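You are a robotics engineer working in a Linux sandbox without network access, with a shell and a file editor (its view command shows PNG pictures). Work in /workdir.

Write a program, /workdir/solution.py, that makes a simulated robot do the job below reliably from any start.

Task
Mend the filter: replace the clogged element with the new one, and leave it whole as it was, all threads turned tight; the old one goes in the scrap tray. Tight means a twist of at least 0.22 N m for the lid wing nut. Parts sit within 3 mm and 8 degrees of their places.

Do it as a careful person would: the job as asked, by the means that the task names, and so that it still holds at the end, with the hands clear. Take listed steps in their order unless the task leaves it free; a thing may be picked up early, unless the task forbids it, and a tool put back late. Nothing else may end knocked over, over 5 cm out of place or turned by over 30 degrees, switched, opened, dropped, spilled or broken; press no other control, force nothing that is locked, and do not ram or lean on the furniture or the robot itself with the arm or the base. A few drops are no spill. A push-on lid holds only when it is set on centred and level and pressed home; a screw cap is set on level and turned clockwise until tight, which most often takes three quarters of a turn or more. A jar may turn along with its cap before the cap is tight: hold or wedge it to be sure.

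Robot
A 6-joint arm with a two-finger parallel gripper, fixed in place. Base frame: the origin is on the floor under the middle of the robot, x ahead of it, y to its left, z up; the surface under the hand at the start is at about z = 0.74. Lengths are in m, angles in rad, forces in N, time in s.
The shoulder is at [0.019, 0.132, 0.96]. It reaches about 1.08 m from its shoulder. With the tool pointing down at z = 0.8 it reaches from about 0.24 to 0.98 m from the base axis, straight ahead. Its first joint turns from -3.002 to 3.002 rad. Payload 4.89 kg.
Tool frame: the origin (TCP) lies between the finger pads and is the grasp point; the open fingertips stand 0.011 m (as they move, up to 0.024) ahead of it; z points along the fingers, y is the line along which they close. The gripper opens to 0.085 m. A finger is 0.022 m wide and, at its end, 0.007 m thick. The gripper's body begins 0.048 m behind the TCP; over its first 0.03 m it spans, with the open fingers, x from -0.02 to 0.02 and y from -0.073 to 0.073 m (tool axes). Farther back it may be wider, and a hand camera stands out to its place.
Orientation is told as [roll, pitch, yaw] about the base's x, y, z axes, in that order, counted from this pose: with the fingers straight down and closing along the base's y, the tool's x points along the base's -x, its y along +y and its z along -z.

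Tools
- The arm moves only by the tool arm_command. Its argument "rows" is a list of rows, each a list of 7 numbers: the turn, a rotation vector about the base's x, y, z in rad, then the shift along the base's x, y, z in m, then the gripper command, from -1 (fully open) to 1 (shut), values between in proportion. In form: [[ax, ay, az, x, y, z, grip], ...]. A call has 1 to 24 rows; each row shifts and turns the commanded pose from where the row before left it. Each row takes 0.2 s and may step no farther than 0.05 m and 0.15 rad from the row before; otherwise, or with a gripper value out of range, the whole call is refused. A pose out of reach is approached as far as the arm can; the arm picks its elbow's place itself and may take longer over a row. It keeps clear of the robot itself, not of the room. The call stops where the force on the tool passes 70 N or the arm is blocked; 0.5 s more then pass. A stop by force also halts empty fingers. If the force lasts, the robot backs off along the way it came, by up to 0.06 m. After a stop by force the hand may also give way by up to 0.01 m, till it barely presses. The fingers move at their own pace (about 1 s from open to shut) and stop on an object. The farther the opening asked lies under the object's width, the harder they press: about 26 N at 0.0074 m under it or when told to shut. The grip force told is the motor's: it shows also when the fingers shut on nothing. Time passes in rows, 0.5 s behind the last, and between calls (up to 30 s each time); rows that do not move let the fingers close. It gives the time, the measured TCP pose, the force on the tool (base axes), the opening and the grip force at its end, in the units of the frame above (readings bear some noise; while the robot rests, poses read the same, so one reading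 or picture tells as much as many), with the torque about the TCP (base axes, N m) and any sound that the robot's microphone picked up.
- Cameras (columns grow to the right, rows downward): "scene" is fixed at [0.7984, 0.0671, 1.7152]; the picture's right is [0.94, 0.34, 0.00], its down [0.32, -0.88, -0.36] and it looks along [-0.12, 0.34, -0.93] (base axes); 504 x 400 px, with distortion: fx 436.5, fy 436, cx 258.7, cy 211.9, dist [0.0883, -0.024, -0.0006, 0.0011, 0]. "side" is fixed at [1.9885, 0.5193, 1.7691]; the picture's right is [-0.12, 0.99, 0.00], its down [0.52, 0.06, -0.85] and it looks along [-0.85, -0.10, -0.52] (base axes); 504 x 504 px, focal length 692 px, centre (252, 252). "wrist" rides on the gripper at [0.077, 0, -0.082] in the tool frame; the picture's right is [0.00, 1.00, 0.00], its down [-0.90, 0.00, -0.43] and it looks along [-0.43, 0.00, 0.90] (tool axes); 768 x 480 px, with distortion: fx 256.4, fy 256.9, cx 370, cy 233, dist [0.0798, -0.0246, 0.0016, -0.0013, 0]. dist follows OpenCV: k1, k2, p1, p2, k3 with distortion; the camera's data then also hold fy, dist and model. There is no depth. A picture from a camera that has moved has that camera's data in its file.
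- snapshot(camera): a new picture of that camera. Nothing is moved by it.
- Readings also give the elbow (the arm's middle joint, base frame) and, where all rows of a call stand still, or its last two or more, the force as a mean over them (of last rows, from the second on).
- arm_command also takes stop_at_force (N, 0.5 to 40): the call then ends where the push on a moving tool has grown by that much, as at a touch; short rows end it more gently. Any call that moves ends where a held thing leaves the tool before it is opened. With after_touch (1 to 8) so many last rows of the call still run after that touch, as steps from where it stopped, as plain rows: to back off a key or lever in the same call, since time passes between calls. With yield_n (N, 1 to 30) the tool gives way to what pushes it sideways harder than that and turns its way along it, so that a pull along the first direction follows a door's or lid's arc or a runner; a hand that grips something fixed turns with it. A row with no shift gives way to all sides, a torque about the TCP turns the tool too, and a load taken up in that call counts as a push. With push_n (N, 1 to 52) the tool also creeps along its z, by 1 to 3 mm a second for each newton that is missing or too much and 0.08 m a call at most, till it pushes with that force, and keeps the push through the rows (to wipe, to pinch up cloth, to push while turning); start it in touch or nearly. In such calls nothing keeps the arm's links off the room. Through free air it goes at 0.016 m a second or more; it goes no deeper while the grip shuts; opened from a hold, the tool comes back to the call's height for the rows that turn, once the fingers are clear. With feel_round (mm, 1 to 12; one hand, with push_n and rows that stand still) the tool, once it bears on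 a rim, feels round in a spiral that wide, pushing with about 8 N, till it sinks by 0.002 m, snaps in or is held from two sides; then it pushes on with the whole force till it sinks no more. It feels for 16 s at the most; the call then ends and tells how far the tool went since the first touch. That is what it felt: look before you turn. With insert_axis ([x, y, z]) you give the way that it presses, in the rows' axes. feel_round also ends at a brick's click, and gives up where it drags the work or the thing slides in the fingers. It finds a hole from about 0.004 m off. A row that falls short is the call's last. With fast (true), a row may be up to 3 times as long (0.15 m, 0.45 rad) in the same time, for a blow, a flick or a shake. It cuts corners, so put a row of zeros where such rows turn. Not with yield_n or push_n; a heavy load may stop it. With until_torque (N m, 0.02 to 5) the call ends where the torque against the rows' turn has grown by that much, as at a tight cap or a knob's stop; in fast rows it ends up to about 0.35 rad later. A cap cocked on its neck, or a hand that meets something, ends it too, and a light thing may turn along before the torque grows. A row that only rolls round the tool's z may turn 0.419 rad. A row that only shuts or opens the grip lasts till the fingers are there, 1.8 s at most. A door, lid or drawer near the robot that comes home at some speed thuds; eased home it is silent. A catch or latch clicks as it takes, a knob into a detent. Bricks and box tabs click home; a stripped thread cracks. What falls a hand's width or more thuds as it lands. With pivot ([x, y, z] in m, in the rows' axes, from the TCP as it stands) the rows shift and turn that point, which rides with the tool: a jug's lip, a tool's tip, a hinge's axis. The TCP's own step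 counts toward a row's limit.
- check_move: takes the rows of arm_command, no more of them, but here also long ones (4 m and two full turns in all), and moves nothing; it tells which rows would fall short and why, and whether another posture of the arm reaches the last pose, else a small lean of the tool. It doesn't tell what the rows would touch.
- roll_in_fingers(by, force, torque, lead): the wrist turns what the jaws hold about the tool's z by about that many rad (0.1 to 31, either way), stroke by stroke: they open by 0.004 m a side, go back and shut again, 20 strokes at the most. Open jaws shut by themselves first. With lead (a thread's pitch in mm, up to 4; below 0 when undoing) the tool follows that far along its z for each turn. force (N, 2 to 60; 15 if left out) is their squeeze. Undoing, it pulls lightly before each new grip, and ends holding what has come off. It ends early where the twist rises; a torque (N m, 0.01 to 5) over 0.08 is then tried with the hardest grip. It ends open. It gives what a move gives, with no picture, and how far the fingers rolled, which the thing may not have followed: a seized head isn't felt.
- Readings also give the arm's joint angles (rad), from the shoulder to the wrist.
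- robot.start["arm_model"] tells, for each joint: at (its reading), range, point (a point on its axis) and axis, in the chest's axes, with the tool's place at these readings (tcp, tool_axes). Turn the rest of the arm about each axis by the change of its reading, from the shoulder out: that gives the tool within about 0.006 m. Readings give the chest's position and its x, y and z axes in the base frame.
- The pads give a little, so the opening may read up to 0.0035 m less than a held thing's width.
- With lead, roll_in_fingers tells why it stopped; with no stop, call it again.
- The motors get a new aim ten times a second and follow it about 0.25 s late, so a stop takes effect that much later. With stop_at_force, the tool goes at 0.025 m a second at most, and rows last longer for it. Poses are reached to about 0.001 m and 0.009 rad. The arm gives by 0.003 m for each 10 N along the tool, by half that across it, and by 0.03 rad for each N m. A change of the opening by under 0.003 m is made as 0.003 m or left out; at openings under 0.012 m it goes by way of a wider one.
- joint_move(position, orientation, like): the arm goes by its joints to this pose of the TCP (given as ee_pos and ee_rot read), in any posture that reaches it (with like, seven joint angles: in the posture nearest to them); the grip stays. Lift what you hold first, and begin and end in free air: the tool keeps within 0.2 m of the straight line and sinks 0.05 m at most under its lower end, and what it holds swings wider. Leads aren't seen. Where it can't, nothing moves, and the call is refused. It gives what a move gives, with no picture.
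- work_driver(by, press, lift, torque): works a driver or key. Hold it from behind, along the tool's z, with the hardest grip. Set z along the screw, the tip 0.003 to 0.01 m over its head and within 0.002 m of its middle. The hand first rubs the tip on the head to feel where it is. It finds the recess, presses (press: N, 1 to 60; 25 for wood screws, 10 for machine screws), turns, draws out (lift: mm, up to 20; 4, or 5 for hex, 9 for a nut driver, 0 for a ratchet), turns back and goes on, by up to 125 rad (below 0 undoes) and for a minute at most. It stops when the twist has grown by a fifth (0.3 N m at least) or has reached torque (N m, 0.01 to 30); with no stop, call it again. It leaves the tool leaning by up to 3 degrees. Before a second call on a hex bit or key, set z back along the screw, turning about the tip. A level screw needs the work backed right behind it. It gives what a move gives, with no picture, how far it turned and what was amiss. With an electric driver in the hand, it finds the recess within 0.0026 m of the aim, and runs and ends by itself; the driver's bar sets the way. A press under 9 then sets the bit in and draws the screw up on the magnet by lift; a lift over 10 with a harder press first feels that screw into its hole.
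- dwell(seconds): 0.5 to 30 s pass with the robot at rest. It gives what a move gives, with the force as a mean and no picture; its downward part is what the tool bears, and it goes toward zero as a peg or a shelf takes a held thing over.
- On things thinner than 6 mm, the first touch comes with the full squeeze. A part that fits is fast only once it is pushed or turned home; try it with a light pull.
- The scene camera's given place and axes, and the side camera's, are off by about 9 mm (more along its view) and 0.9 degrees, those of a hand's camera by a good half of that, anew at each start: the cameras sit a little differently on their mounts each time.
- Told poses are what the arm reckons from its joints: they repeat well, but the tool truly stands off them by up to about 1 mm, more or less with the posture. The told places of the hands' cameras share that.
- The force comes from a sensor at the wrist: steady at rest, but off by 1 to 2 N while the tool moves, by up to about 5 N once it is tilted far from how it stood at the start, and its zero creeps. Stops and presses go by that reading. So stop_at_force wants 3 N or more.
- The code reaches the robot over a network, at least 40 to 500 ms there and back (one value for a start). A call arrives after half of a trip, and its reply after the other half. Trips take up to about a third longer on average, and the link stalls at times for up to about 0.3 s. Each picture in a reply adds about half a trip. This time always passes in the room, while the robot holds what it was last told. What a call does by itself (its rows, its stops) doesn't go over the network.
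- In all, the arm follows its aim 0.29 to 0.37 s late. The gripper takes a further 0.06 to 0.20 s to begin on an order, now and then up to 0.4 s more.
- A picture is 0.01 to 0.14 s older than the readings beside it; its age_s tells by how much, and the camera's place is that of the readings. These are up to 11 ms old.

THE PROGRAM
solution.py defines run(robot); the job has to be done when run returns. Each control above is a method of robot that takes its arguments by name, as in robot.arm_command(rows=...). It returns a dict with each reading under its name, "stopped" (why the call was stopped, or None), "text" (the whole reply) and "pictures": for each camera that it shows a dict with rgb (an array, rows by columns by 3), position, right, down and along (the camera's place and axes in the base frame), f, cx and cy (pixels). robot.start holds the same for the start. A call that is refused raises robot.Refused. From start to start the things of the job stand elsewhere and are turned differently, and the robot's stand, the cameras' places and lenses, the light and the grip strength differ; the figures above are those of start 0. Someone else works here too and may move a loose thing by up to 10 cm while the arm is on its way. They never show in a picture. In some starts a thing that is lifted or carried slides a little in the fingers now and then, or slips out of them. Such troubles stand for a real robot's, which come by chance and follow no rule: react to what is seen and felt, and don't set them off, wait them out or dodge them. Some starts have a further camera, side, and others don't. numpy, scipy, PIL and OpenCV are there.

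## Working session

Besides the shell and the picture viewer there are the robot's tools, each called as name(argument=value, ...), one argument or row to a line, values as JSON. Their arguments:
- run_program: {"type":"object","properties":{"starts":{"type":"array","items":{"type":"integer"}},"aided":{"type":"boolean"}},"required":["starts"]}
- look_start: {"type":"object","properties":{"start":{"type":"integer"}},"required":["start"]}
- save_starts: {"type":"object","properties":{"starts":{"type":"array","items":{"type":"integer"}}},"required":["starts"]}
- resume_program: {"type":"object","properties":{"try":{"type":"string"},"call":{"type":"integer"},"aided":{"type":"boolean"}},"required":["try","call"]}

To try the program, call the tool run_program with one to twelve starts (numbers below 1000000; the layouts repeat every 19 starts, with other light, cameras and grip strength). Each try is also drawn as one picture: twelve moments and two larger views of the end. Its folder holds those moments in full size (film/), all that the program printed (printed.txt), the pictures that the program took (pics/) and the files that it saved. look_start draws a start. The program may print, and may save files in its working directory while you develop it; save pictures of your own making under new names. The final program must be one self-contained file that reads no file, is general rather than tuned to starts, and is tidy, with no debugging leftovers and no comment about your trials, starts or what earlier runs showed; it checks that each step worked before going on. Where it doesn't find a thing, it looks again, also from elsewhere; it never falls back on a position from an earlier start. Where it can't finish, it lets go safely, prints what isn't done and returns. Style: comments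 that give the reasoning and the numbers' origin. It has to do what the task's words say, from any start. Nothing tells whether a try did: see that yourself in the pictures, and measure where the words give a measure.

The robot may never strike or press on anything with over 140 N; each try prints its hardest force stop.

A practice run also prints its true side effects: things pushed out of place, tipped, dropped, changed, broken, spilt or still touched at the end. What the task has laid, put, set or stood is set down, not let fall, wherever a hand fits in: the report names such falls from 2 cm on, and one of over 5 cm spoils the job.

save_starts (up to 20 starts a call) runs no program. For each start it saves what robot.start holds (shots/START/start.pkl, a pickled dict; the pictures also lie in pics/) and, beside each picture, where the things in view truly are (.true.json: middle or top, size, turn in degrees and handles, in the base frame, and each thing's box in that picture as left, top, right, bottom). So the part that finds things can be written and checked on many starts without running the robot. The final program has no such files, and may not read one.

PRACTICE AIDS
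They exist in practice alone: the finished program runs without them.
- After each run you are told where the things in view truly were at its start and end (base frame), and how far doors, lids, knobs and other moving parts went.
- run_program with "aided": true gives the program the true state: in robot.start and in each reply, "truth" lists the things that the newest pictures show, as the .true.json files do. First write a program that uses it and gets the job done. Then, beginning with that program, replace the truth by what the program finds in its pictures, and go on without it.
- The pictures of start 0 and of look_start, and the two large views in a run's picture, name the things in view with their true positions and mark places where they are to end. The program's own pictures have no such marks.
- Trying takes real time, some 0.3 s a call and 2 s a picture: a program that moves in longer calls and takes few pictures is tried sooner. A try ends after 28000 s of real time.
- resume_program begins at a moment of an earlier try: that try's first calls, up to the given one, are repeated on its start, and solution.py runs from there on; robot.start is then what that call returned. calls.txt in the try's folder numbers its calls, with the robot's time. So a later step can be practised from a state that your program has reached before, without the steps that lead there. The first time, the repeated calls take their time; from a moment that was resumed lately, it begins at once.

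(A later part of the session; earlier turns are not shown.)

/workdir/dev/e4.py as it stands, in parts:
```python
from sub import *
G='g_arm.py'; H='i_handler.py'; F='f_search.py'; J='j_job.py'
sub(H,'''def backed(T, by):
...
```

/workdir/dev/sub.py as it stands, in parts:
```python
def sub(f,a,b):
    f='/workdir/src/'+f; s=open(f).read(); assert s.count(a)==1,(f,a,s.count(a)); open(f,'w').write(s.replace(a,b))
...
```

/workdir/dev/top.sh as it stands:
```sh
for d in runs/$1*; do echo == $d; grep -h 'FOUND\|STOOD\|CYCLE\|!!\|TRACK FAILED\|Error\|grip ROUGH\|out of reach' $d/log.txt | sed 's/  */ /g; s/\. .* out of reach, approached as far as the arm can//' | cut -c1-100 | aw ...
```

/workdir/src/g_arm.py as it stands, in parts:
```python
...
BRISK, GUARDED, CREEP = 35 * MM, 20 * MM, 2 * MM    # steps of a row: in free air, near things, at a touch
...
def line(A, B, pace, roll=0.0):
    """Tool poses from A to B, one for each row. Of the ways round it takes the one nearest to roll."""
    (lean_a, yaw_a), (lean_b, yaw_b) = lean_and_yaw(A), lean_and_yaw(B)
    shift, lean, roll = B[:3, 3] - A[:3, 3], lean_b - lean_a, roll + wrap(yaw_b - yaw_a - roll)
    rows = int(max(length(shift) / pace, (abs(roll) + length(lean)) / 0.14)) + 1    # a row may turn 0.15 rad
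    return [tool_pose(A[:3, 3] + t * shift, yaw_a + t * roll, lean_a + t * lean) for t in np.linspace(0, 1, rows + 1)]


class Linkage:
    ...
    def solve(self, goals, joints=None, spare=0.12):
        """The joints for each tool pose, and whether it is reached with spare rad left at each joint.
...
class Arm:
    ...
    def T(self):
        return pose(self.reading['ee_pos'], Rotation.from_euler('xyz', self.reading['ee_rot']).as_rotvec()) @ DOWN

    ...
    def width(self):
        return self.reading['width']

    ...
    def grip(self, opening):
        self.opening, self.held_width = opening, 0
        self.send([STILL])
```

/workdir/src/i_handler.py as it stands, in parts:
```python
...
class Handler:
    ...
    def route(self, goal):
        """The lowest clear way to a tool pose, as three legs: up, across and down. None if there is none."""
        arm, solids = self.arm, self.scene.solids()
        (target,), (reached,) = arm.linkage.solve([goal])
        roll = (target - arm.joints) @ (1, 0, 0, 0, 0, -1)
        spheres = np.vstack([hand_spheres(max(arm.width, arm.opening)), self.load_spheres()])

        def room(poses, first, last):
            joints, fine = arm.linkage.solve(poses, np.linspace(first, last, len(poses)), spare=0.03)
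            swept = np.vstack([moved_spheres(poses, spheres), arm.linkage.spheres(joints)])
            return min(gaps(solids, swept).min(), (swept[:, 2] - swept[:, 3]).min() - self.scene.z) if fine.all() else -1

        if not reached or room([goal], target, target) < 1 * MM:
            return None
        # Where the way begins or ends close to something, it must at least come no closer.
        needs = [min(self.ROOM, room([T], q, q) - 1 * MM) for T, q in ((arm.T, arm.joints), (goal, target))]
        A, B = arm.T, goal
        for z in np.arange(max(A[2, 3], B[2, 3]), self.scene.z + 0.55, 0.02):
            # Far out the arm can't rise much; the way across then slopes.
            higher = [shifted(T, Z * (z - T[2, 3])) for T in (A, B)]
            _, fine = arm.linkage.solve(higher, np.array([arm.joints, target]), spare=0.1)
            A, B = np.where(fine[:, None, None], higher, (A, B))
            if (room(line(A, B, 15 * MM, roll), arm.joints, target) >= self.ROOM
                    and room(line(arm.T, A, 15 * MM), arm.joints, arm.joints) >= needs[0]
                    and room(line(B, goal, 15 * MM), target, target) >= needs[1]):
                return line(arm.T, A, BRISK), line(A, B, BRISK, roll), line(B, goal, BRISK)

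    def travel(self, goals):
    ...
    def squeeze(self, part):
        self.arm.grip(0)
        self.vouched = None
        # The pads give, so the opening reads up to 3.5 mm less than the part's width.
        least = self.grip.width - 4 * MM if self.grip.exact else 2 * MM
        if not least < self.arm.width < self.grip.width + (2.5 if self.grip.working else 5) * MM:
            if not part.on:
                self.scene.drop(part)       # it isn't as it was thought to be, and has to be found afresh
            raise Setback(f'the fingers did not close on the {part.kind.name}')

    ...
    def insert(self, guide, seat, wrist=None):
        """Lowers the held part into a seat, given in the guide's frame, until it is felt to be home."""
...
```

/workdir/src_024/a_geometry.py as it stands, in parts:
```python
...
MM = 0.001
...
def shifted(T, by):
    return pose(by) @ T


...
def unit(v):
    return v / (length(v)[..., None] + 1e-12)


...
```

```bash
cd /workdir && ls runs | grep 026; grep -n -B14 -A6 'passed 70\|70 N' runs/026*1014*/log.txt | cut -c1-230 | head -80
```

```text
026_start1012
026_start1013
026_start1014
026_start1015
026_start1016
026_start1017
1214-859 1573   > pick wing nut
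1215-859 1573    > reach wing nut
1216-859 1573     grip raising width 40 opening 60 lean 0 cpu 0.0
1217-860 1575       . 2 d [0.  0.  7.7] r 0.00  -> [651.9 355.  831.5] w 60.0 F [ 1.5 -0.2 -0.8] Mz -0.08 q6 -0.37
1218-861 1579       . 16 d [-14.3 -14.2   0. ] r 1.81  -> [637.4 341.5 831.7] w 60.0 F [ 1.6 -0.4 -0.9] Mz -0.03 q6 -2.25
1219-862 1579     track wing nut 1 pic 237 s 0.36 c 0.82 moved [-0.5  0.  -0. ] -9.6 err [-1.1  0.3  0. ] yaw -7.6 tilt 90
1220-862 1579     grip raising width 40 opening 60 lean 0 cpu 0.0
1221-863 1580       . 3 d [-1.  -1.9  0. ] r -0.17  -> [636.4 339.7 831.6] w 60.0 F [ 1.6 -0.3 -0.3] Mz -0.01 q6 -2.08
1222-864 1580     track wing nut 1 pic 238 s 0.37 c 0.81 moved [-0.5 -0.8 -0. ] 1.7 err [-1.5 -0.3  0. ] yaw -5.9 tilt 90
1223-865 1584       . 5 d [ -0.4  -0.7 -49.8] r 0.04 {'stop_at_force': 5} -> [635.7 339.  781.5] w 60.0 F [ 1.3  0.  -0.3] Mz 0.00 q6 -2.11
1224-866 1584     track wing nut 1 pic 239 s 0.36 c 0.78 moved [ 0.2  0.8 -0. ] -3.4 err [-1.6  0.1  0. ] yaw -9.3 tilt 90
1225-866 1584     track wing nut 2 pic 239 s 0.36 c 0.81 moved [-0.  -0.  -0.1] 0.3 err [-1.6  0.1  0. ] yaw -9.0 tilt 90
1226-867 1586       . 6 d [  0.2   0.4 -14. ] r -0.05 {'stop_at_force': 4} -> [636.2 339.5 767.4] w 60.0 F [ 1.4 -0.3 -0.8] Mz -0.02 q6 -2.07
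1227-868 1586     colour at grip 0.77
1228:869 1588      . 1 d [0. 0. 0.] r 0.00  -> [637.1 339.9 771.8] w 13.9 F [ 0.1 -1.7  1.3] Mz 0.00 q6 -2.07 stops so far: 1, the hardest at 70 N stopped in row 1: the force on the tool passed its limit at 70 N (the readings are 
1229:869 1588    !! Setback the arm was stopped: stopped in row 1: the force on the tool passed its limit at 70 N (the readings are from after the stop); the commanded pose is now the measured one
1230-869 1588  > recover
1231-869 1588   > withdraw
1232:870 1589      . 1 d [0. 0. 0.] r 0.00  -> [637.2 340.  771.6] w 59.5 F [ 0.9 -1.2 -0.4] Mz -0.02 q6 -2.07 stops so far: 1, the hardest at 70 N
1233:871 1591      . 3 d [-0.1 -0.2 30. ] r 0.00  -> [636.1 339.5 801.6] w 59.5 F [ 0.9  0.3 -1.2] Mz -0.03 q6 -2.07 stops so far: 1, the hardest at 70 N
1234-871 1591  > fetch wing nut
1235-871 1591   > pick wing nut
1236-871 1591    > reach wing nut
1237-871 1591     grip raising width 40 opening 60 lean 0 cpu 0.0
1238:872 1592       . 2 d [ 0.   0.  30.2] r 0.00  -> [636.9 339.6 831.7] w 59.5 F [ 1.2 -1.2 -0.7] Mz -0.05 q6 -2.07 stops so far: 1, the hardest at 70 N
1239-873 1592     TRACK FAILED wing nut 1 pic 241 s 0.27 c 0.00 moved [ 6.   1.4 -0. ] -18.9 err [-4.6 -4.9  0. ] yaw -73.0 tilt 90
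1240-873 1592     > find wing nut
1241:874 1594        . 5 d [  0.    0.  118.3] r 0.00  -> [636.8 339.7 950. ] w 59.5 F [ 0.8 -1.  -1.3] Mz -0.02 q6 -2.07 stops so far: 1, the hardest at 70 N
1242:875 1599        . 24 d [ 0.4 -1.2  0. ] r -3.25  -> [636.5 337.2 949.8] w 59.5 F [ 0.9 -0.9 -1.1] Mz -0.01 q6 1.18 stops so far: 1, the hardest at 70 N
1243:876 1602        . 7 d [ 0.1 -0.3  0. ] r -0.81  -> [637.2 336.3 949.9] w 59.5 F [ 1.5 -1.3 -1. ] Mz -0.02 q6 2.00 stops so far: 1, the hardest at 70 N
1244:878 1606        . 16 d [0.2 1.8 0. ] r 2.00  -> [636.4 337.6 949.9] w 59.5 F [ 1.1 -0.2 -1.1] Mz -0.01 q6 -0.00 stops so far: 1, the hardest at 70 N
1245:880 1610        . 16 d [1.  0.5 0. ] r 2.00  -> [638.1 338.2 949.8] w 59.5 F [ 0.6 -1.1 -0.7] Mz -0.02 q6 -2.00 stops so far: 1, the hardest at 70 N
1246-881 1610      candidates  wing nut [(array([632.1, 337.2, 748. ]), '90', 'err [-0.8 -0.6  0. ] yaw -0.5 tilt 90'), (array([630.3, 336.4, 751.9]), '119', 'err [-3.4 -2.6 -1.1] yaw -3.8 tilt 90')] cpu 1.8
1247-881 1610      sighting wing nut seated [559.  402.6 876. ] 0.00 err [-83.   59.6 138.5] yaw -2.9 tilt 90
1248-881 1610      sighting wing nut seated [559.  402.6 878.2] 0.00 err [-83.   59.6 140.7] yaw 85.8 tilt 90
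1249-881 1610      sighting wing nut seated [559.  402.7 880.5] 0.00 err [-83.   59.7 143. ] yaw 86.8 tilt 90
1250-881 1610      sighting wing nut seated [476.8 320.8 876. ] 0.00 err [-165.2  -22.2  138.5] yaw 86.4 tilt 90
1251-881 1610      sighting wing nut seated [476.8 320.8 878.2] 0.00 err [-165.2  -22.2  140.7] yaw 86.9 tilt 90
1252-881 1610      sighting wing nut seated [476.8 320.8 880.5] 0.00 err [-165.2  -22.2  143. ] yaw 87.0 tilt 90
1253-881 1610      sighting wing nut loose [632.  337.3 748. ] 0.46 err [-0.8 -0.6  0. ] yaw -0.8 tilt 90
1254-881 1610      sighting wing nut loose [630.4 336.2 751.9] 0.39 err [-3.4 -2.7 -1.1] yaw -3.3 tilt 90
1255:882 1617        . 9 d [3.1 4.2 0. ] r -1.00  -> [641.5 341.7 950. ] w 59.5 F [ 1.  -1.6 -0.7] Mz -0.02 q6 -1.00 stops so far: 1, the hardest at 70 N
1256:883 1618        . 5 d [   0.     0.  -121.3] r 0.00  -> [641.5 341.5 828.7] w 59.5 F [ 0.4 -0.8 -0.2] Mz -0.01 q6 -1.00 stops so far: 1, the hardest at 70 N
1257:885 1620        . 2 d [ 0.  0. 20.] r 0.00  -> [641.8 341.3 849.2] w 59.5 F [ 0.9 -0.5 -1.8] Mz -0.02 q6 -1.00 stops so far: 1, the hardest at 70 N
1258:886 1624        . 16 d [-0.3  0.9  0. ] r -2.00  -> [640.9 343.2 849. ] w 59.5 F [ 1.  -0.4 -0.6] Mz -0.02 q6 1.00 stops so far: 1, the hardest at 70 N
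1259:887 1625        . 2 d [  0.    0.  -20.2] r 0.00  -> [641.6 343.6 828.4] w 59.5 F [ 1.4 -0.3  0.1] Mz 0.01 q6 1.00 stops so far: 1, the hardest at 70 N
1260-888 1625      track wing nut 2 pic 246 s 0.34 c 0.72 moved [ 0.5  0.6 -0. ] 5.5 err [-0.9  0.9  0. ] yaw 4.7 tilt 90
1261-888 1625     grip raising width 40 opening 60 lean 0 cpu 0.0
1262:889 1626       . 2 d [0.  0.  3.4] r 0.00  -> [641.4 343.3 832.2] w 59.5 F [ 1.4 -0.7 -0.5] Mz -0.04 q6 1.00 stops so far: 1, the hardest at 70 N
1263:890 1630       . 15 d [0.8 1.2 0. ] r -1.87  -> [643.1 344.7 832.2] w 59.5 F [ 1.4 -0.7 -0.5] Mz -0.01 q6 2.88 stops so far: 1, the hardest at 70 N
1264-891 1630     track wing nut 1 pic 247 s 0.38 c 0.82 moved [-0.5  0.5 -0. ] -10.6 err [-0.4 -0.2  0. ] yaw -5.9 tilt 90
1265-891 1630     grip NONE cpu 0.0
1266-891 1630     grip ROUGH width 30 opening 50 lean 0 cpu 0.7
1267:892 1632       . 2 d [0.  0.  1.4] r 0.00  -> [643.  344.5 833.1] w 50.4 F [ 1.6 -0.5 -0.6] Mz -0.03 q6 2.87 stops so far: 1, the hardest at 70 N
1268:893 1634       . 8 d [ 0.8 -1.9  0. ] r 0.97  -> [643.6 342.5 833.5] w 50.4 F [ 1.1 -0.9 -0.6] Mz -0.03 q6 1.90 stops so far: 1, the hardest at 70 N
1269-894 1634     track wing nut 1 pic 248 s 0.41 c 0.81 moved [-0.   0.4 -0. ] 4.4 err [-0.8  0.9  0. ] yaw -1.4 tilt 90
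1270:895 1638       . 5 d [ -0.1   1.6 -49.9] r 0.07 {'stop_at_force': 5} -> [643.9 343.8 784. ] w 50.4 F [ 0.2 -0.3 -0.6] Mz 0.00 q6 1.83 stops so far: 1, the hardest at 70 N
1271-896 1638     track wing nut 1 pic 249 s 0.35 c 0.73 moved [ 0.9 -2.  -0. ] 2.5 err [-0.1 -0.7  0. ] yaw 1.1 tilt 90
1272-896 1638     track wing nut 2 pic 249 s 0.38 c 0.80 moved [-1.   2.  -0.1] -1.6 err [-1.  1.  0.] yaw -0.5 tilt 90
1273:897 1640       . 6 d [ -0.6   0.4 -20.9] r 0.02 {'stop_at_force': 4} -> [643.4 344.5 763.1] w 50.4 F [ 1.7 -1.  -0.8] Mz -0.02 q6 1.81 stops so far: 1, the hardest at 70 N
1274-898 1640     colour at grip 0.68
1275:899 1642      . 1 d [0. 0. 0.] r 0.00  -> [643.7 344.7 764.5] w 17.5 F [ 1.4 -1.   1.8] Mz -0.01 q6 1.81 stops so far: 1, the hardest at 70 N
1276:900 1643      . 3 d [-0.1 -0.1 40. ] r 0.00  -> [642.8 343.9 802.6] w 17.5 F [ 1.7 -0.8 -1.7] Mz -0.01 q6 1.81 stops so far: 1, the hardest at 70 N
1277-900 1643   > park
1278-900 1643    > choose_spot
1279-900 1643    = spot [ 66.  -89.5   8. ] cpu 0.1
1280-900 1643    > set_down
1281:901 1645       . 2 d [ 0.   0.  16.9] r 0.00  -> [642.7 343.9 819.9] w 17.5 F [ 1.8 -1.  -1.6] Mz -0.01 q6 1.81 stops so far: 1, the hardest at 70 N
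1282:902 1647       . 7 d [-2.9 -3.   0. ] r -0.79  -> [640.2 341.5 819.7] w 17.5 F [ 1.2 -0.9 -1.3] Mz 0.01 q6 2.59 stops so far: 1, the hardest at 70 N
1283-903 1647     inhand wing nut pic 251 s 0.18 [ 0.7 -0.6  0.1] [-0.   0.6 -4.8] NOT WORKING err [-1.9  5.6  0.2] yaw 11.5 tilt 95
1284:904 1651       . 12 d [ -0.3  -0.6 -61.2] r -0.00 {'stop_at_force': 4} -> [640.  341.4 764.3] w 17.5 F [ 0.8 -1.4 -0.5] Mz -0.02 q6 2.59 stops so far: 1, the hardest at 70 N
1285-904 1651     > let_go
1286:905 1652        . 1 d [0. 0. 0.] r 0.00  -> [640.  341.4 764.2] w 50.4 F [ 0.7 -1.2 -0.8] Mz -0.01 q6 2.59 stops so far: 1, the hardest at 70 N
1287:906 1654        . 5 d [-0.1  0.2 60.5] r 0.00  -> [639.9 341.4 824.9] w 50.4 F [ 1.7 -1.4 -1.8] Mz -0.04 q6 2.59 stops so far: 1, the hardest at 70 N
1288-907 1654      track wing nut 1 pic 252 s 0.31 c 0.59 moved [ 4.1  1.9 -0. ] -13.6 err [ 1.1  4.  -0. ] yaw -1.1 tilt 90
1289-907 1654   > pick wing nut
1290-907 1654    > reach wing nut
1291-907 1654     grip raising width 40 opening 60 lean 0 cpu 0.0
1292:908 1656       . 2 d [0.  0.  6.9] r 0.00  -> [639.7 341.2 831.8] w 59.2 F [ 2.2 -0.9 -0.9] Mz -0.02 q6 2.59 stops so far: 1, the hardest at 70 N
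1293:909 1661       . 24 d [-0.3  1.   0. ] r 3.36  -> [639.6 341.2 831.6] w 59.2 F [ 1.3 -0.3 -0.4] Mz 0.00 q6 -0.76 stops so far: 1, the hardest at 70 N
```

```bash
cd /workdir && bash dev/top.sh 026 | head -150
```

```text
== runs/026_start1012
213 433 FOUND spring err [-0.5 0.5 0.4] yaw 0.0 tilt 90
247 499 STOOD spring err [0.1 0. 0.5] yaw 0.0 tilt 0
280 572 TRACK FAILED wing nut 2 pic 52 s 0.48 c 0.15 moved [-2.1 -1.2 -0. ] 3.6 err [ 0.3 -0.6 -0.1]
288 587 TRACK FAILED wing nut 2 pic 54 s 0.27 c 0.00 moved [2. 2.5 0. ] 13.6 err [-1.2 4.6 1. ] yaw 
304 619 FOUND wing nut err [-0.9 -0.8 1.4] yaw -0.8 tilt 119
304 619 !! Unfinished the hand cannot get at the wing nut where it is
304 619 CYCLE FAILED wing nut the hand cannot get at the wing nut where it is
316 641 CYCLE FAILED spring harness found no spot
355 718 FOUND wing nut err [0.1 0.2 0.5] yaw -0.0 tilt 0
372 748 STOOD wing nut err [-0.5 -0.6 0.5] yaw -0.4 tilt 0
415 828 FOUND new element err [-0. 0.3 -0.4] yaw 0.0 tilt 90
466 928 STOOD new element err [-0.3 -0. -0. ] yaw 0.0 tilt 0
496 993 FOUND wing nut err [-0.2 0.4 0. ] yaw -2.7 tilt 90
505 1010 !! Setback the arm was stopped: stopped in row 1: the held thing left the tool; the command
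510 1016 TRACK FAILED wing nut 1 pic 118 s 0.22 c 0.00 moved [ 0.2 -2. -0. ] 15.8 err [30.1 -2.9 1. 
577 1150 STOOD wing nut err [-0.9 -0.5 0.5] yaw 0.2 tilt 0
== runs/026_start1013
215 462 FOUND spring err [ 0.1 -0. 0.4] yaw 0.0 tilt 90
248 527 STOOD spring err [-0. 0.2 0.5] yaw 0.0 tilt 0
265 561 !! Unfinished the wing nut is nowhere to be seen
265 561 CYCLE FAILED wing nut the wing nut is nowhere to be seen
267 593 !! Setback there is no clear way for the arm
267 593 CYCLE FAILED spring there is no clear way for the arm
269 598 !! Setback there is no clear way for the arm
269 598 CYCLE FAILED wing nut there is no clear way for the arm
271 604 !! Setback there is no clear way for the arm
271 604 CYCLE FAILED new element there is no clear way for the arm
== runs/026_start1014
211 397 TRACK FAILED spring 2 pic 34 s 0.28 c 0.00 moved [-2.1 0.7 0. ] -3.9 err [-4.6 -0.9 0.4] yaw
216 410 TRACK FAILED spring 2 pic 36 s 0.28 c 0.00 moved [0.3 0.4 0. ] -2.7 err [ 0.6 -2.1 -4.6] yaw
249 480 FOUND spring err [-4.9 1.1 0.4] yaw 0.0 tilt 90
257 493 !! Setback the fingers did not close on the spring
280 535 !! Setback the fingers did not close on the spring
318 600 TRACK FAILED spring 2 pic 74 s 0.25 c 0.00 moved [-0.8 -1. 0.1] 1.0 err [-4.4 3.4 0.4] yaw 0
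332 626 !! Setback the fingers did not close on the spring
380 702 STOOD spring 
409 755 FOUND wing nut 
457 831 STOOD wing nut 
484 881 TRACK FAILED spring 2 pic 125 s 0.29 c 0.00 moved [-0.3 -1.5 -0. ] 2.6 err [-3.1 0.8 0.4] ya
489 894 TRACK FAILED spring 2 pic 127 s 0.29 c 0.00 moved [ 1.5 -1.8 0.1] 6.5 err [-3.3 0.6 -2.8] ya
493 902 FOUND spring err [-4.1 -4.5 -3.1] yaw 0.0 tilt 90
493 902 grip ROUGH width 23 opening 43 lean 0 cpu 0.9
496 908 TRACK FAILED spring 1 pic 130 s 0.35 c 0.29 moved [ 1. 1.7 -0. ] -4.5 err [-4.1 -4.5 -3.1] y
540 981 STOOD spring err [-0. -0.1 0.5] yaw 0.0 tilt 0
572 1042 FOUND wing nut err [0.2 1.5 0. ] yaw 0.2 tilt 90
572 1042 grip ROUGH width 28 opening 48 lean 0 cpu 0.9
601 1084 !! Setback the fingers did not close on the wing nut
632 1142 STOOD wing nut err [0.3 0.1 0.5] yaw 0.5 tilt 0
665 1208 TRACK FAILED spring 2 pic 181 s 0.26 c 0.00 moved [-0. 1.5 0. ] -3.7 err [-3.6 2.7 0.4] yaw
673 1222 TRACK FAILED spring 2 pic 183 s 0.28 c 0.00 moved [-0.2 2.4 0. ] 2.4 err [-3.6 2.5 0.4] yaw
687 1251 FOUND spring err [-1.7 3.2 -6.7] yaw 0.0 tilt 90
687 1251 !! Unfinished the hand cannot get at the spring where it is
687 1251 CYCLE FAILED spring the hand cannot get at the spring where it is
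718 1327 FOUND new element err [ 0.1 -0.3 -0.4] yaw 0.0 tilt 90
766 1406 STOOD new element err [0.3 0.4 0. ] yaw 0.0 tilt 0
795 1459 FOUND wing nut err [ 0.3 -0.2 0.5] yaw -0.2 tilt 0
811 1482 STOOD wing nut err [ 0.7 -0.1 0.5] yaw 0.3 tilt 0
843 1549 FOUND wing nut err [-0.1 -0.4 0. ] yaw 0.6 tilt 90
843 1549 grip ROUGH width 22 opening 42 lean 14 cpu 1.4
869 1588 !! Setback the arm was stopped: stopped in row 1: the force on the tool passed its limit at
873 1592 TRACK FAILED wing nut 1 pic 241 s 0.27 c 0.00 moved [ 6. 1.4 -0. ] -18.9 err [-4.6 -4.9 0. 
891 1630 grip ROUGH width 30 opening 50 lean 0 cpu 0.7
920 1676 !! Setback the fingers did not close on the wing nut
944 1722 TRACK FAILED wing nut 1 pic 265 s 0.27 c 0.00 moved [-1.5 1.4 -0.1] -5.3 err [-0.9 -0.8 0. 
965 1760 TRACK FAILED wing nut 1 pic 273 s 0.29 c 0.00 moved [-1.3 0.8 -0. ] -2.5 err [-0.2 -0.6 0. 
967 1764 !! Setback the arm was stopped: stopped in row 1: the held thing left the tool; the command
972 1769 TRACK FAILED wing nut 1 pic 274 s 0.06 c 0.00 moved [ 3.7 -5. -0. ] 16.4 err [46.8 8.4 1. ]
974 1773 TRACK FAILED wing nut 1 pic 275 s 0.05 c 0.00 moved [ 4.4 -4.2 0. ] 17.1 err [46.8 8.4 1. ]
976 1777 !! Setback the fingers did not close on the wing nut
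992 1807 grip ROUGH width 33 opening 53 lean 14 cpu 1.3
1010 1839 TRACK FAILED wing nut 1 pic 285 s 0.22 c 0.00 moved [-0.6 -2.4 -0. ] 8.3 err [ 8.5 -1.2 -0
1071 1942 STOOD wing nut err [ 0.4 -0.1 0.5] yaw 0.3 tilt 0
== runs/026_start1015
214 495 FOUND spring err [-4.3 -0.4 0.4] yaw 0.0 tilt 90
220 509 TRACK FAILED spring 1 pic 36 s 0.23 c 0.00 moved [ 0.3 -0.8 0. ] -1.3 err [-4.3 -0.4 0.4] ya
268 612 STOOD spring err [-0.7 0.4 0.5] yaw 0.0 tilt 0
299 689 FOUND wing nut err [-0.3 0.1 0.5] yaw -0.1 tilt 0
315 721 STOOD wing nut err [-0.7 -0.4 0.5] yaw -0.1 tilt 0
345 789 FOUND spring err [-0.7 1.1 0.4] yaw 0.0 tilt 90
378 859 STOOD spring err [0.4 1. 0.5] yaw 0.0 tilt 0
407 927 FOUND wing nut err [0.2 0.3 0.5] yaw 0.1 tilt 0
423 957 STOOD wing nut err [-0.4 -0.2 0.5] yaw 0.5 tilt 0
455 1029 FOUND spring err [0.5 0.2 0.4] yaw 0.0 tilt 90
491 1113 STOOD spring err [-0.5 0.7 0.5] yaw 0.0 tilt 0
521 1195 FOUND new element err [-0.1 0.8 -1.2] yaw 0.0 tilt 90
590 1349 STOOD new element err [-0.5 -0.2 0. ] yaw 0.0 tilt 0
593 1354 TRACK FAILED wing nut 1 pic 144 s 0.11 c 0.00 moved [-3.3 -2.4 -0. ] -14.0 err [-8.7 31.6 0
634 1457 FOUND wing nut err [-0.6 0.3 0.5] yaw 0.4 tilt 0
650 1487 STOOD wing nut err [-0.6 0.3 0.5] yaw -0.3 tilt 0
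696 1596 FOUND wing nut err [-0.3 0.5 0.5] yaw 0.2 tilt 0
712 1625 STOOD wing nut err [-0.5 0.7 0.5] yaw 0.8 tilt 0
== runs/026_start1016
164 344 !! Setback a part slipped out of the fingers
178 376 grip ROUGH width 74 opening 83 lean 0 cpu 0.6
194 407 TRACK FAILED lid 1 pic 30 s 0.16 c 0.00 moved [-2.2 -1.3 -0.1] -1.0 err [11. 8.3 0.5] yaw -0
250 517 FOUND spring err [-0.5 0.1 0.4] yaw 0.0 tilt 90
284 583 STOOD spring err [-0.6 -0.3 0.5] yaw 0.0 tilt 0
315 650 FOUND wing nut err [0.3 0.5 0.5] yaw 0.6 tilt 0
346 700 STOOD wing nut err [-0.8 -0.1 0.5] yaw 0.4 tilt 0
376 765 FOUND spring err [0.3 0.1 0.4] yaw 0.0 tilt 90
408 816 STOOD spring err [-0.9 -0.2 0.5] yaw 0.0 tilt 180
441 875 !! Unfinished the wing nut is nowhere to be seen
441 875 CYCLE FAILED wing nut the wing nut is nowhere to be seen
443 907 !! Setback there is no clear way for the arm
443 907 CYCLE FAILED spring there is no clear way for the arm
445 913 !! Setback there is no clear way for the arm
445 913 CYCLE FAILED new element there is no clear way for the arm
447 918 !! Setback there is no clear way for the arm
447 918 CYCLE FAILED wing nut there is no clear way for the arm
== runs/026_start1017
210 390 FOUND spring err [0.3 0. 0.4] yaw 0.0 tilt 90
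243 446 STOOD spring err [ 0.2 -0.3 0.5] yaw 0.0 tilt 0
252 460 !! Setback a part slipped out of the fingers
252 460 CYCLE FAILED wing nut a part slipped out of the fingers
280 509 TRACK FAILED spring 2 pic 55 s 0.29 c 0.00 moved [ 1.8 1.4 -0.1] -8.4 err [-0.1 -0.2 0.4] ya
299 555 FOUND spring err [ 0.3 -0.2 0.4] yaw 0.0 tilt 90
310 573 !! Setback a part slipped out of the fingers
329 606 TRACK FAILED spring 1 pic 73 s 0.05 c 0.00 moved [-2.5 1.3 -0. ] 0.0 err [ -1.9 -55.8 0.5] y
357 652 STOOD spring err [0.9 0.5 0.5] yaw 0.0 tilt 0
368 667 CYCLE FAILED wing nut a part slipped out of the fingers
397 718 FOUND spring err [0.4 0.4 0.4] yaw 0.0 tilt 90
429 770 STOOD spring err [0.2 0.2 0.5] yaw 0.0 tilt 0
457 824 FOUND new element err [ 0.5 -0.2 -0.4] yaw 0.0 tilt 90
489 876 STOOD new element err [-0.3 0.1 0. ] yaw 0.0 tilt 0
```

```bash
cd /workdir && grep -n -A14 'TOPPLE wing' runs/026_start1013/log.txt | cut -c1-330 | head -40; grep -n -B3 -A12 'TOPPLE wing' runs/026_start1016/log.txt | tail -18 | cut -c1-330
```

```text
348:261  554  TOPPLE wing nut
349-262  556    . 1 d [0. 0. 0.] r 0.00  -> [658.8 414.5 791.9] w 59.9 F [ 1.   0.4 -0.1] Mz -0.06 q6 -1.21
350-263  558    . 3 d [23.7 -9.  16.1] r 0.00  -> [682.2 405.8 807.2] w 59.6 F [ 0.7  0.  -2. ] Mz -0.06 q6 -1.22
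351-263  558  > recover
352-263  558   > withdraw
353-264  559      . 1 d [0. 0. 0.] r 0.00  -> [682.2 405.9 807.2] w 36.7 F [ 0.7 -0.1 -2. ] Mz -0.07 q6 -1.22
354-265  561      . 2 d [0. 0. 0.] r 0.00  -> [682.2 405.9 807.2] w 36.7 F [ 0.7  0.  -1.9] Mz -0.05 q6 -1.22
355-265  561   > find wing nut
356-265  561    !! Unfinished the wing nut is nowhere to be seen
357-265  561  CYCLE FAILED wing nut the wing nut is nowhere to be seen
358-265  561  > withdraw
359-266  592     . 1 d [0. 0. 0.] r 0.00  -> [682.2 405.9 807.2] w 36.7 F [ 0.7  0.1 -2.2] Mz -0.04 q6 -1.22
360-267  593     . 2 d [0. 0. 0.] r 0.00  -> [682.2 405.9 807.2] w 36.7 F [ 0.7  0.  -2.3] Mz -0.06 q6 -1.22
361-267  593  STEP DONE 8
362-267  593  > fetch spring
415-308  634    candidates  wing nut [(array([416. , 240.4, 740. ]), '0', 'err [-0.   0.4  0.5] yaw 0.3 tilt 0'), (array([413. , 246.2, 751.9]), '119', 'err [ 1.4 -1.9 -3.1] yaw 7.3 tilt 0')] cpu 1.5
--
615-435  866    . 24 d [213.1  75.2 -92.3] r 1.87  -> [575.9 341.1 873.7] w 16.8 F [-0.9  0.6  0. ] Mz 0.15 q6 -1.43
616-436  868    . 3 d [17.8  6.3 -7.7] r 0.09  -> [593.6 348.1 866.9] w 16.8 F [-1.5  1.1 -0.2] Mz 0.22 q6 -1.61
617-437  869    . 4 d [  0.    0.  -72.1] r 0.00  -> [593.3 347.8 794.8] w 16.8 F [-1.1  1.   0. ] Mz 0.19 q6 -1.61
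618:437  869  TOPPLE wing nut
619-438  871    . 1 d [0. 0. 0.] r 0.00  -> [593.4 347.8 794.8] w 60.7 F [-1.4  0.6  0.2] Mz 0.18 q6 -1.61
620-439  872    . 2 d [6.  3.1 3.3] r 0.00  -> [599.3 351.2 797.8] w 60.7 F [-1.4  1.3 -0.1] Mz 0.26 q6 -1.61
621-439  872  > recover
622-439  872   > withdraw
623-440  874      . 1 d [0. 0. 0.] r 0.00  -> [599.3 351.2 797.8] w 37.0 F [-1.4  0.7 -0.2] Mz 0.20 q6 -1.61
624-441  875      . 2 d [3.  1.6 1.6] r 0.00  -> [602. 353. 799.] w 37.0 F [-1.   0.5 -0.1] Mz 0.13 q6 -1.61
625-441  875   > find wing nut
626-441  875    !! Unfinished the wing nut is nowhere to be seen
627-441  875  CYCLE FAILED wing nut the wing nut is nowhere to be seen
628-441  875  > withdraw
629-442  906     . 1 d [0. 0. 0.] r 0.00  -> [602.  353.  799.1] w 37.0 F [-1.1  0.7  0.3] Mz 0.18 q6 -1.61
630-443  907     . 2 d [0. 0. 0.] r 0.00  -> [602.  353.  799.1] w 37.0 F [-1.3  0.5  0.4] Mz 0.15 q6 -1.61
```

```bash
cd /workdir && cp -r src src_026 && cat dev/sub.py && cat > dev/e5.py <<'EOF'
import sys; sys.path.insert(0, 'dev')
from sub import *
sub('i_handler.py', '''        A, B = arm.T, goal
        for z in np.arange(max(A[2, 3], B[2, 3]), self.scene.z + 0.55, 0.02):
            # Far out the arm can't rise much; the way across then slopes.
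            higher = [shifted(T, Z * (z - T[2, 3])) for T in (A, B)]
            _, fine = arm.linkage.solve(higher, np.array([arm.joints, target]), spare=0.1)
            A, B = np.where(fine[:, None, None], higher, (A, B))
            if (room(line(A, B, 15 * MM, roll), arm.joints, target) >= self.ROOM
                    and room(line(arm.T, A, 15 * MM), arm.joints, arm.joints) >= needs[0]
                    and room(line(B, goal, 15 * MM), target, target) >= needs[1]):
                return line(arm.T, A, BRISK), line(A, B, BRISK, roll), line(B, goal, BRISK)
''', '''        # Far out the arm can't rise much. Then the way across slopes, or else the other two legs slant inward.
        for slant in (0, 1):
            A, B = arm.T, goal
            for z in np.arange(max(A[2, 3], B[2, 3]), self.scene.z + 0.55, 0.02):
                higher = [shifted(T, (Z - slant * unit(T[:3, 3] * (1, 1, 0))) * (z - T[2, 3])) for T in (A, B)]
                _, fine = arm.linkage.solve(higher, np.array([arm.joints, target]), spare=0.1)
                A, B = np.where(fine[:, None, None], higher, (A, B))
                if (room(line(A, B, 15 * MM, roll), arm.joints, target) >= self.ROOM
                        and room(line(arm.T, A, 15 * MM), arm.joints, arm.joints) >= needs[0]
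                        and room(line(B, goal, 15 * MM), target, target) >= needs[1]):
                    return line(arm.T, A, BRISK), line(A, B, BRISK, roll), line(B, goal, BRISK)
        return None
''')
sub('i_handler.py', '''        self.arm.grip(0)
        self.vouched = None
        # The pads give, so the opening reads up to 3.5 mm less than the part's width.
        least = self.grip.width - 4 * MM if self.grip.exact else 2 * MM
        if not least < self.arm.width < self.grip.width + (2.5 if self.grip.working else 5) * MM:
''', '''        arm, grip = self.arm, self.grip
        self.vouched = None
        # The pads give, so the opening reads up to 3.5 mm less than the part's width.
        least = grip.width - 4 * MM if grip.exact else 2 * MM
        # A part that twists out of an awkward hold would be wedged against the bench if the fingers shut.
        arm.grip(least - 3 * MM if grip.exact and not grip.working else 0)
        if arm.opening and arm.width > least:
            arm.grip(0)
        if not least < arm.width < grip.width + (2.5 if grip.working else 5) * MM:
''')
EOF
python dev/e5.py && ./build.sh dev/tail.py dev/topple.py
```

```text
def sub(f,a,b):
    f='/workdir/src/'+f; s=open(f).read(); assert s.count(a)==1,(f,a,s.count(a)); open(f,'w').write(s.replace(a,b))
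def between(f,a,b,new):
    f='/workdir/src/'+f; s=open(f).read(); i=s.index(a); j=s.index(b,i) if b else len(s); open(f,'w').write(s[:i]+new+s[j:])
1897 solution.py
```

run_program(
  starts=[1013,1014,1016,1012],
  aided=true,
)

```text
start 1013: the program ran to its end; ended at 775 s after 355 calls; force stops 0; side effects: none; picture: runs/027_start1013/film.png
truly, at the start (base frame, m): new element middle [0.691, 0.247, 0.796], turned 44.0 degrees; filter lid middle [0.588, 0.291, 0.869], turned 45.0 degrees; lid wing nut middle [0.547, 0.25, 0.886], turned 45.0 degrees; lid wing nut middle [0.629, 0.332, 0.886], turned 45.0 degrees; scrap top [0.574, 0.079, 0.744], turned 45.0 degrees; filter housing middle [0.586, 0.293, 0.815], turned 45.0 degrees; scrap tray middle [0.574, 0.079, 0.757], turned 45.0 degrees; return filter leaflet middle [0.509, 0.489, 0.873], turned 51.0 degrees
truly, at the end (base frame, m): new element middle [0.728, 0.451, 0.796], turned -108.0 degrees; filter spring middle [0.808, 0.251, 0.746], turned 109.0 degrees; filter lid middle [0.79, 0.352, 0.769], turned 45.0 degrees; lid wing nut middle [0.488, 0.192, 0.75], turned -11.0 degrees; lid wing nut middle [0.641, 0.419, 0.75], turned 70.0 degrees; clogged element middle [0.582, 0.284, 0.808], turned 45.0 degrees; scrap top [0.574, 0.079, 0.744], turned 45.0 degrees; return filter leaflet middle [0.509, 0.489, 0.873], turned 51.0 degrees; filter housing middle [0.58, 0.286, 0.815], turned 45.0 degrees; pump gasket middle [0.903, 0.653, 0.768], turned 45.0 degrees; pump gasket middle [0.841, 0.715, 0.768], turned 45.0 degrees; pump parts board middle [0.81, 0.746, 0.753], turned 45.0 degrees; gear housing middle [0.779, 0.777, 0.767], turned 45.0 degrees
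The filter is mended.

start 1014: the program ran to its end; ended at 1727 s after 975 calls; force stops 0; side effects: none; picture: runs/027_start1014/film.png
truly, at the start (base frame, m): new element middle [0.621, 0.489, 0.796], turned -14.0 degrees; filter lid middle [0.518, 0.362, 0.869], turned 45.0 degrees; lid wing nut middle [0.477, 0.321, 0.886], turned 45.0 degrees; lid wing nut middle [0.559, 0.403, 0.886], turned 45.0 degrees; scrap top [0.503, 0.15, 0.744], turned 45.0 degrees; filter housing middle [0.515, 0.364, 0.815], turned 45.0 degrees; scrap tray middle [0.503, 0.15, 0.757], turned 45.0 degrees; return filter leaflet middle [0.298, 0.544, 0.873], turned 29.0 degrees
truly, at the end (base frame, m): new element middle [0.558, 0.502, 0.796], turned -60.0 degrees; filter spring middle [0.678, 0.262, 0.746], turned 153.0 degrees; filter lid middle [0.719, 0.422, 0.769], turned 22.0 degrees; lid wing nut middle [0.338, 0.242, 0.75], turned 0.0 degrees; lid wing nut middle [0.337, 0.382, 0.75], turned 22.0 degrees; clogged element middle [0.518, 0.362, 0.808], turned 45.0 degrees; scrap top [0.503, 0.15, 0.744], turned 45.0 degrees; filter housing middle [0.516, 0.364, 0.815], turned 45.0 degrees; scrap tray middle [0.503, 0.15, 0.757], turned 45.0 degrees; return filter leaflet middle [0.298, 0.544, 0.873], turned 29.0 degrees
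The filter is mended.

start 1016: the program ran to its end; ended at 1754 s after 891 calls; force stops 0; side effects: none; picture: runs/027_start1016/film.png
truly, at the start (base frame, m): new element middle [0.606, 0.436, 0.796], turned -157.0 degrees; filter lid middle [0.482, 0.327, 0.869], turned 45.0 degrees; lid wing nut middle [0.441, 0.286, 0.886], turned 45.0 degrees; lid wing nut middle [0.523, 0.368, 0.886], turned 45.0 degrees; scrap top [0.468, 0.115, 0.744], turned 45.0 degrees; scrap tray middle [0.468, 0.115, 0.757], turned 45.0 degrees; filter housing middle [0.48, 0.329, 0.815], turned 45.0 degrees
truly, at the end (base frame, m): new element middle [0.642, 0.527, 0.796], turned 82.0 degrees; filter spring middle [0.563, 0.227, 0.746], turned 1.0 degrees; filter lid middle [0.702, 0.367, 0.769], turned 22.0 degrees; lid wing nut middle [0.682, 0.267, 0.75], turned 23.0 degrees; lid wing nut middle [0.602, 0.287, 0.75], turned -72.0 degrees; clogged element middle [0.482, 0.327, 0.808], turned 45.0 degrees; scrap top [0.468, 0.115, 0.744], turned 45.0 degrees; filter housing middle [0.48, 0.329, 0.815], turned 45.0 degrees; scrap tray middle [0.468, 0.115, 0.757], turned 45.0 degrees
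The filter is mended.

start 1012: the program ran to its end; ended at 1191 s after 569 calls; force stops 0; side effects: rf element on the floor; picture: runs/027_start1012/film.png
truly, at the start (base frame, m): new element middle [0.815, 0.541, 0.796], turned 50.0 degrees; filter lid middle [0.659, 0.362, 0.869], turned 45.0 degrees; lid wing nut middle [0.618, 0.321, 0.886], turned 45.0 degrees; lid wing nut middle [0.7, 0.403, 0.886], turned 45.0 degrees; scrap top [0.645, 0.15, 0.744], turned 45.0 degrees; scrap tray middle [0.645, 0.15, 0.757], turned 45.0 degrees
truly, at the end (base frame, m): new element middle [0.405, 0.065, 0.025], turned -52.0 degrees; filter spring middle [0.738, 0.483, 0.746], turned 21.0 degrees; filter lid middle [0.799, 0.302, 0.769], turned 22.0 degrees; lid wing nut middle [0.558, 0.262, 0.75], turned 68.0 degrees; lid wing nut middle [0.778, 0.222, 0.75], turned 67.0 degrees; clogged element middle [0.659, 0.362, 0.808], turned 45.0 degrees; scrap top [0.645, 0.15, 0.744], turned 45.0 degrees; filter housing middle [0.657, 0.364, 0.815], turned 45.0 degrees; return filter leaflet middle [0.503, 0.477, 0.873], turned 45.0 degrees; scrap tray middle [0.645, 0.15, 0.757], turned 45.0 degrees
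The filter is mended.
```

```bash
cd /workdir && bash dev/top.sh 027 | head -150
```

```text
== runs/027_start1012
193 396 CYCLE FAILED spring harness found no spot
231 468 FOUND wing nut err [ 0.1 0. -0.1] yaw 1.4 tilt 119
231 468 grip ROUGH width 31 opening 51 lean 0 cpu 2.1
249 504 TRACK FAILED wing nut 1 pic 44 s 0.27 c 0.00 moved [ 5.1 -0.7 -0. ] -4.8 err [-6. 2. -0.1] y
296 607 STOOD wing nut err [-0.4 0.1 0.5] yaw 0.5 tilt 0
327 675 FOUND wing nut err [-0.1 -0.6 0.5] yaw 0.0 tilt 0
362 733 STOOD wing nut err [-0.3 0.1 0.5] yaw 0.8 tilt 0
448 948 !! Unfinished the new element is nowhere to be seen
448 948 CYCLE FAILED new element the new element is nowhere to be seen
480 1012 FOUND wing nut err [-0.3 -0.1 -0.1] yaw 1.1 tilt 119
516 1084 STOOD wing nut err [ 0.4 -0.2 0.5] yaw 0.3 tilt 0
547 1153 FOUND wing nut err [-0.2 0.3 0.5] yaw -0.3 tilt 0
564 1183 STOOD wing nut err [ 0.4 -0.3 0.5] yaw -0.2 tilt 0
== runs/027_start1013
212 458 FOUND spring err [-1.9 1.5 0.9] yaw 0.0 tilt 90
245 517 STOOD spring err [0.1 0.2 0.5] yaw 0.0 tilt 0
263 555 !! Unfinished the wing nut is nowhere to be seen
263 555 CYCLE FAILED wing nut the wing nut is nowhere to be seen
265 587 !! Setback there is no clear way for the arm
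265 587 CYCLE FAILED spring there is no clear way for the arm
267 596 !! Setback there is no clear way for the arm
267 596 CYCLE FAILED wing nut there is no clear way for the arm
299 671 FOUND new element err [-0.4 0.2 -0.4] yaw 0.0 tilt 90
350 768 STOOD new element err [0. 0.4 0. ] yaw 0.0 tilt 0
== runs/027_start1014
216 416 TRACK FAILED spring 2 pic 34 s 0.25 c 0.00 moved [-2.6 0.3 0. ] 19.4 err [-3.2 2. -8.2] yaw 
235 462 FOUND spring err [-0.1 -0.3 0.4] yaw 0.0 tilt 90
268 512 STOOD spring 
297 567 FOUND wing nut 
332 626 STOOD wing nut 
358 676 FOUND spring err [1.1 0.3 0.4] yaw 0.0 tilt 90
390 723 STOOD spring err [-0.2 0.6 0.5] yaw 0.0 tilt 0
420 777 FOUND wing nut err [0.7 0.2 0. ] yaw 0.8 tilt 90
428 791 !! Setback the arm was stopped: stopped in row 1: the held thing left the tool; the commande
433 796 TRACK FAILED wing nut 1 pic 100 s 0.21 c 0.00 moved [-3.5 -1.2 -0. ] 11.5 err [ 1.5 12. 1. ]
447 828 grip ROUGH width 26 opening 46 lean 14 cpu 1.3
456 842 !! Setback a part slipped out of the fingers
471 873 grip ROUGH width 21 opening 41 lean 0 cpu 0.9
487 896 grip ROUGH width 29 opening 49 lean 0 cpu 0.8
492 902 grip ROUGH width 24 opening 44 lean 0 cpu 0.9
518 940 !! Setback the fingers did not close on the wing nut
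541 986 !! Setback the arm was stopped: stopped in row 1: the held thing left the tool; the commande
545 990 TRACK FAILED wing nut 1 pic 138 s 0.03 c 0.00 moved [ 0.6 -0.2 -0. ] -1.4 err [-31.8 -43.2 1
611 1110 STOOD wing nut err [0.1 0.1 0.5] yaw 0.0 tilt 0
638 1159 FOUND spring err [0.1 0.1 0.4] yaw 0.0 tilt 90
671 1215 STOOD spring err [ 0.6 -0. 0.5] yaw 0.0 tilt 0
699 1267 FOUND new element err [-0. -0. -0.4] yaw 0.0 tilt 90
750 1348 STOOD new element err [-0.4 -0.2 0. ] yaw 0.0 tilt 0
779 1406 FOUND wing nut err [ 0.8 0. -0.1] yaw -1.1 tilt 119
829 1486 STOOD wing nut err [0.3 0.2 0.5] yaw 0.4 tilt 0
857 1539 FOUND wing nut err [-0.3 -0.6 0. ] yaw -2.4 tilt 90
883 1570 !! Setback the fingers did not get round the wing nut
890 1578 TRACK FAILED wing nut 1 pic 243 s 0.29 c 0.00 moved [ 2.9 -1.6 -0. ] 9.8 err [-1.9 0.1 0. ]
909 1614 TRACK FAILED wing nut 1 pic 251 s 0.26 c 0.00 moved [-1.8 -0.1 0. ] -5.3 err [-1.4 -0.3 0. 
916 1625 !! Setback the arm was stopped: stopped in row 1: the held thing left the tool; the command
923 1635 TRACK FAILED wing nut 1 pic 255 s 0.24 c 0.00 moved [ 1.3 -1. 0. ] 3.5 err [-3.7 0.8 0. ] y
942 1671 TRACK FAILED wing nut 2 pic 263 s 0.29 c 0.00 moved [ 0.1 -0.7 -0. ] 10.0 err [ 0.8 -0.5 0.
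970 1721 STOOD wing nut err [-0.1 -0.1 0.5] yaw -0.3 tilt 0
== runs/027_start1016
215 440 FOUND spring err [ 0. -0.4 0.4] yaw 0.0 tilt 90
215 440 grip ROUGH width 23 opening 43 lean 0 cpu 0.9
263 525 STOOD spring err [-0.6 0.1 0.5] yaw 0.0 tilt 180
308 612 FOUND wing nut err [ 0. -0.2 0.5] yaw 0.1 tilt 0
324 636 STOOD wing nut err [-0.7 0.2 0.5] yaw 0.2 tilt 0
354 697 TRACK FAILED spring 2 pic 75 s 0.28 c 0.00 moved [ 0.6 -2.6 -0. ] 5.3 err [-3.5 1.5 -3.4] ya
362 712 TRACK FAILED spring 2 pic 77 s 0.26 c 0.00 moved [-1.5 -0.4 0. ] 21.9 err [-3.3 -0.3 -5.2] y
390 780 FOUND spring err [0.2 0.1 0.4] yaw 0.0 tilt 90
423 834 STOOD spring err [-0.1 0.4 0.5] yaw 0.0 tilt 0
453 900 TRACK FAILED wing nut 2 pic 106 s 0.11 c 0.00 moved [ 0. 0. -0.] -12.1 err [-136.7 -2.9 141.
460 913 FOUND wing nut err [-0. -0.2 -0.1] yaw -0.5 tilt 119
494 978 !! Setback a part slipped out of the fingers
561 1103 STOOD wing nut err [-0.8 0.4 0.5] yaw 0.2 tilt 0
588 1157 FOUND spring err [-0.2 0.1 0.4] yaw 0.0 tilt 90
623 1221 STOOD spring err [-0.5 0.2 0.5] yaw 0.0 tilt 0
650 1273 FOUND new element err [-0.2 -0.2 -0.4] yaw 0.0 tilt 90
684 1337 STOOD new element err [-0.6 0.4 0. ] yaw 0.0 tilt 0
716 1409 FOUND wing nut err [-0.8 -0.1 0.5] yaw -0.1 tilt 0
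734 1440 STOOD wing nut err [ 0.4 -0.2 0.5] yaw -0.4 tilt 0
764 1503 FOUND wing nut err [-0.3 0.6 -0.1] yaw -0.2 tilt 119
764 1503 grip ROUGH width 27 opening 47 lean 0 cpu 0.9
792 1555 !! Setback a part slipped out of the fingers
839 1646 TRACK FAILED wing nut 1 pic 216 s 0.29 c 0.00 moved [-1.7 -0.4 -0.1] 3.7 err [-2. 0.6 -0.1]
858 1693 TRACK FAILED wing nut 2 pic 223 s 0.28 c 0.00 moved [-1.3 -0.1 -0.2] 1.6 err [-0.4 0.2 -0.1
886 1746 STOOD wing nut err [-0.7 0.3 0.5] yaw -0.3 tilt 0
```

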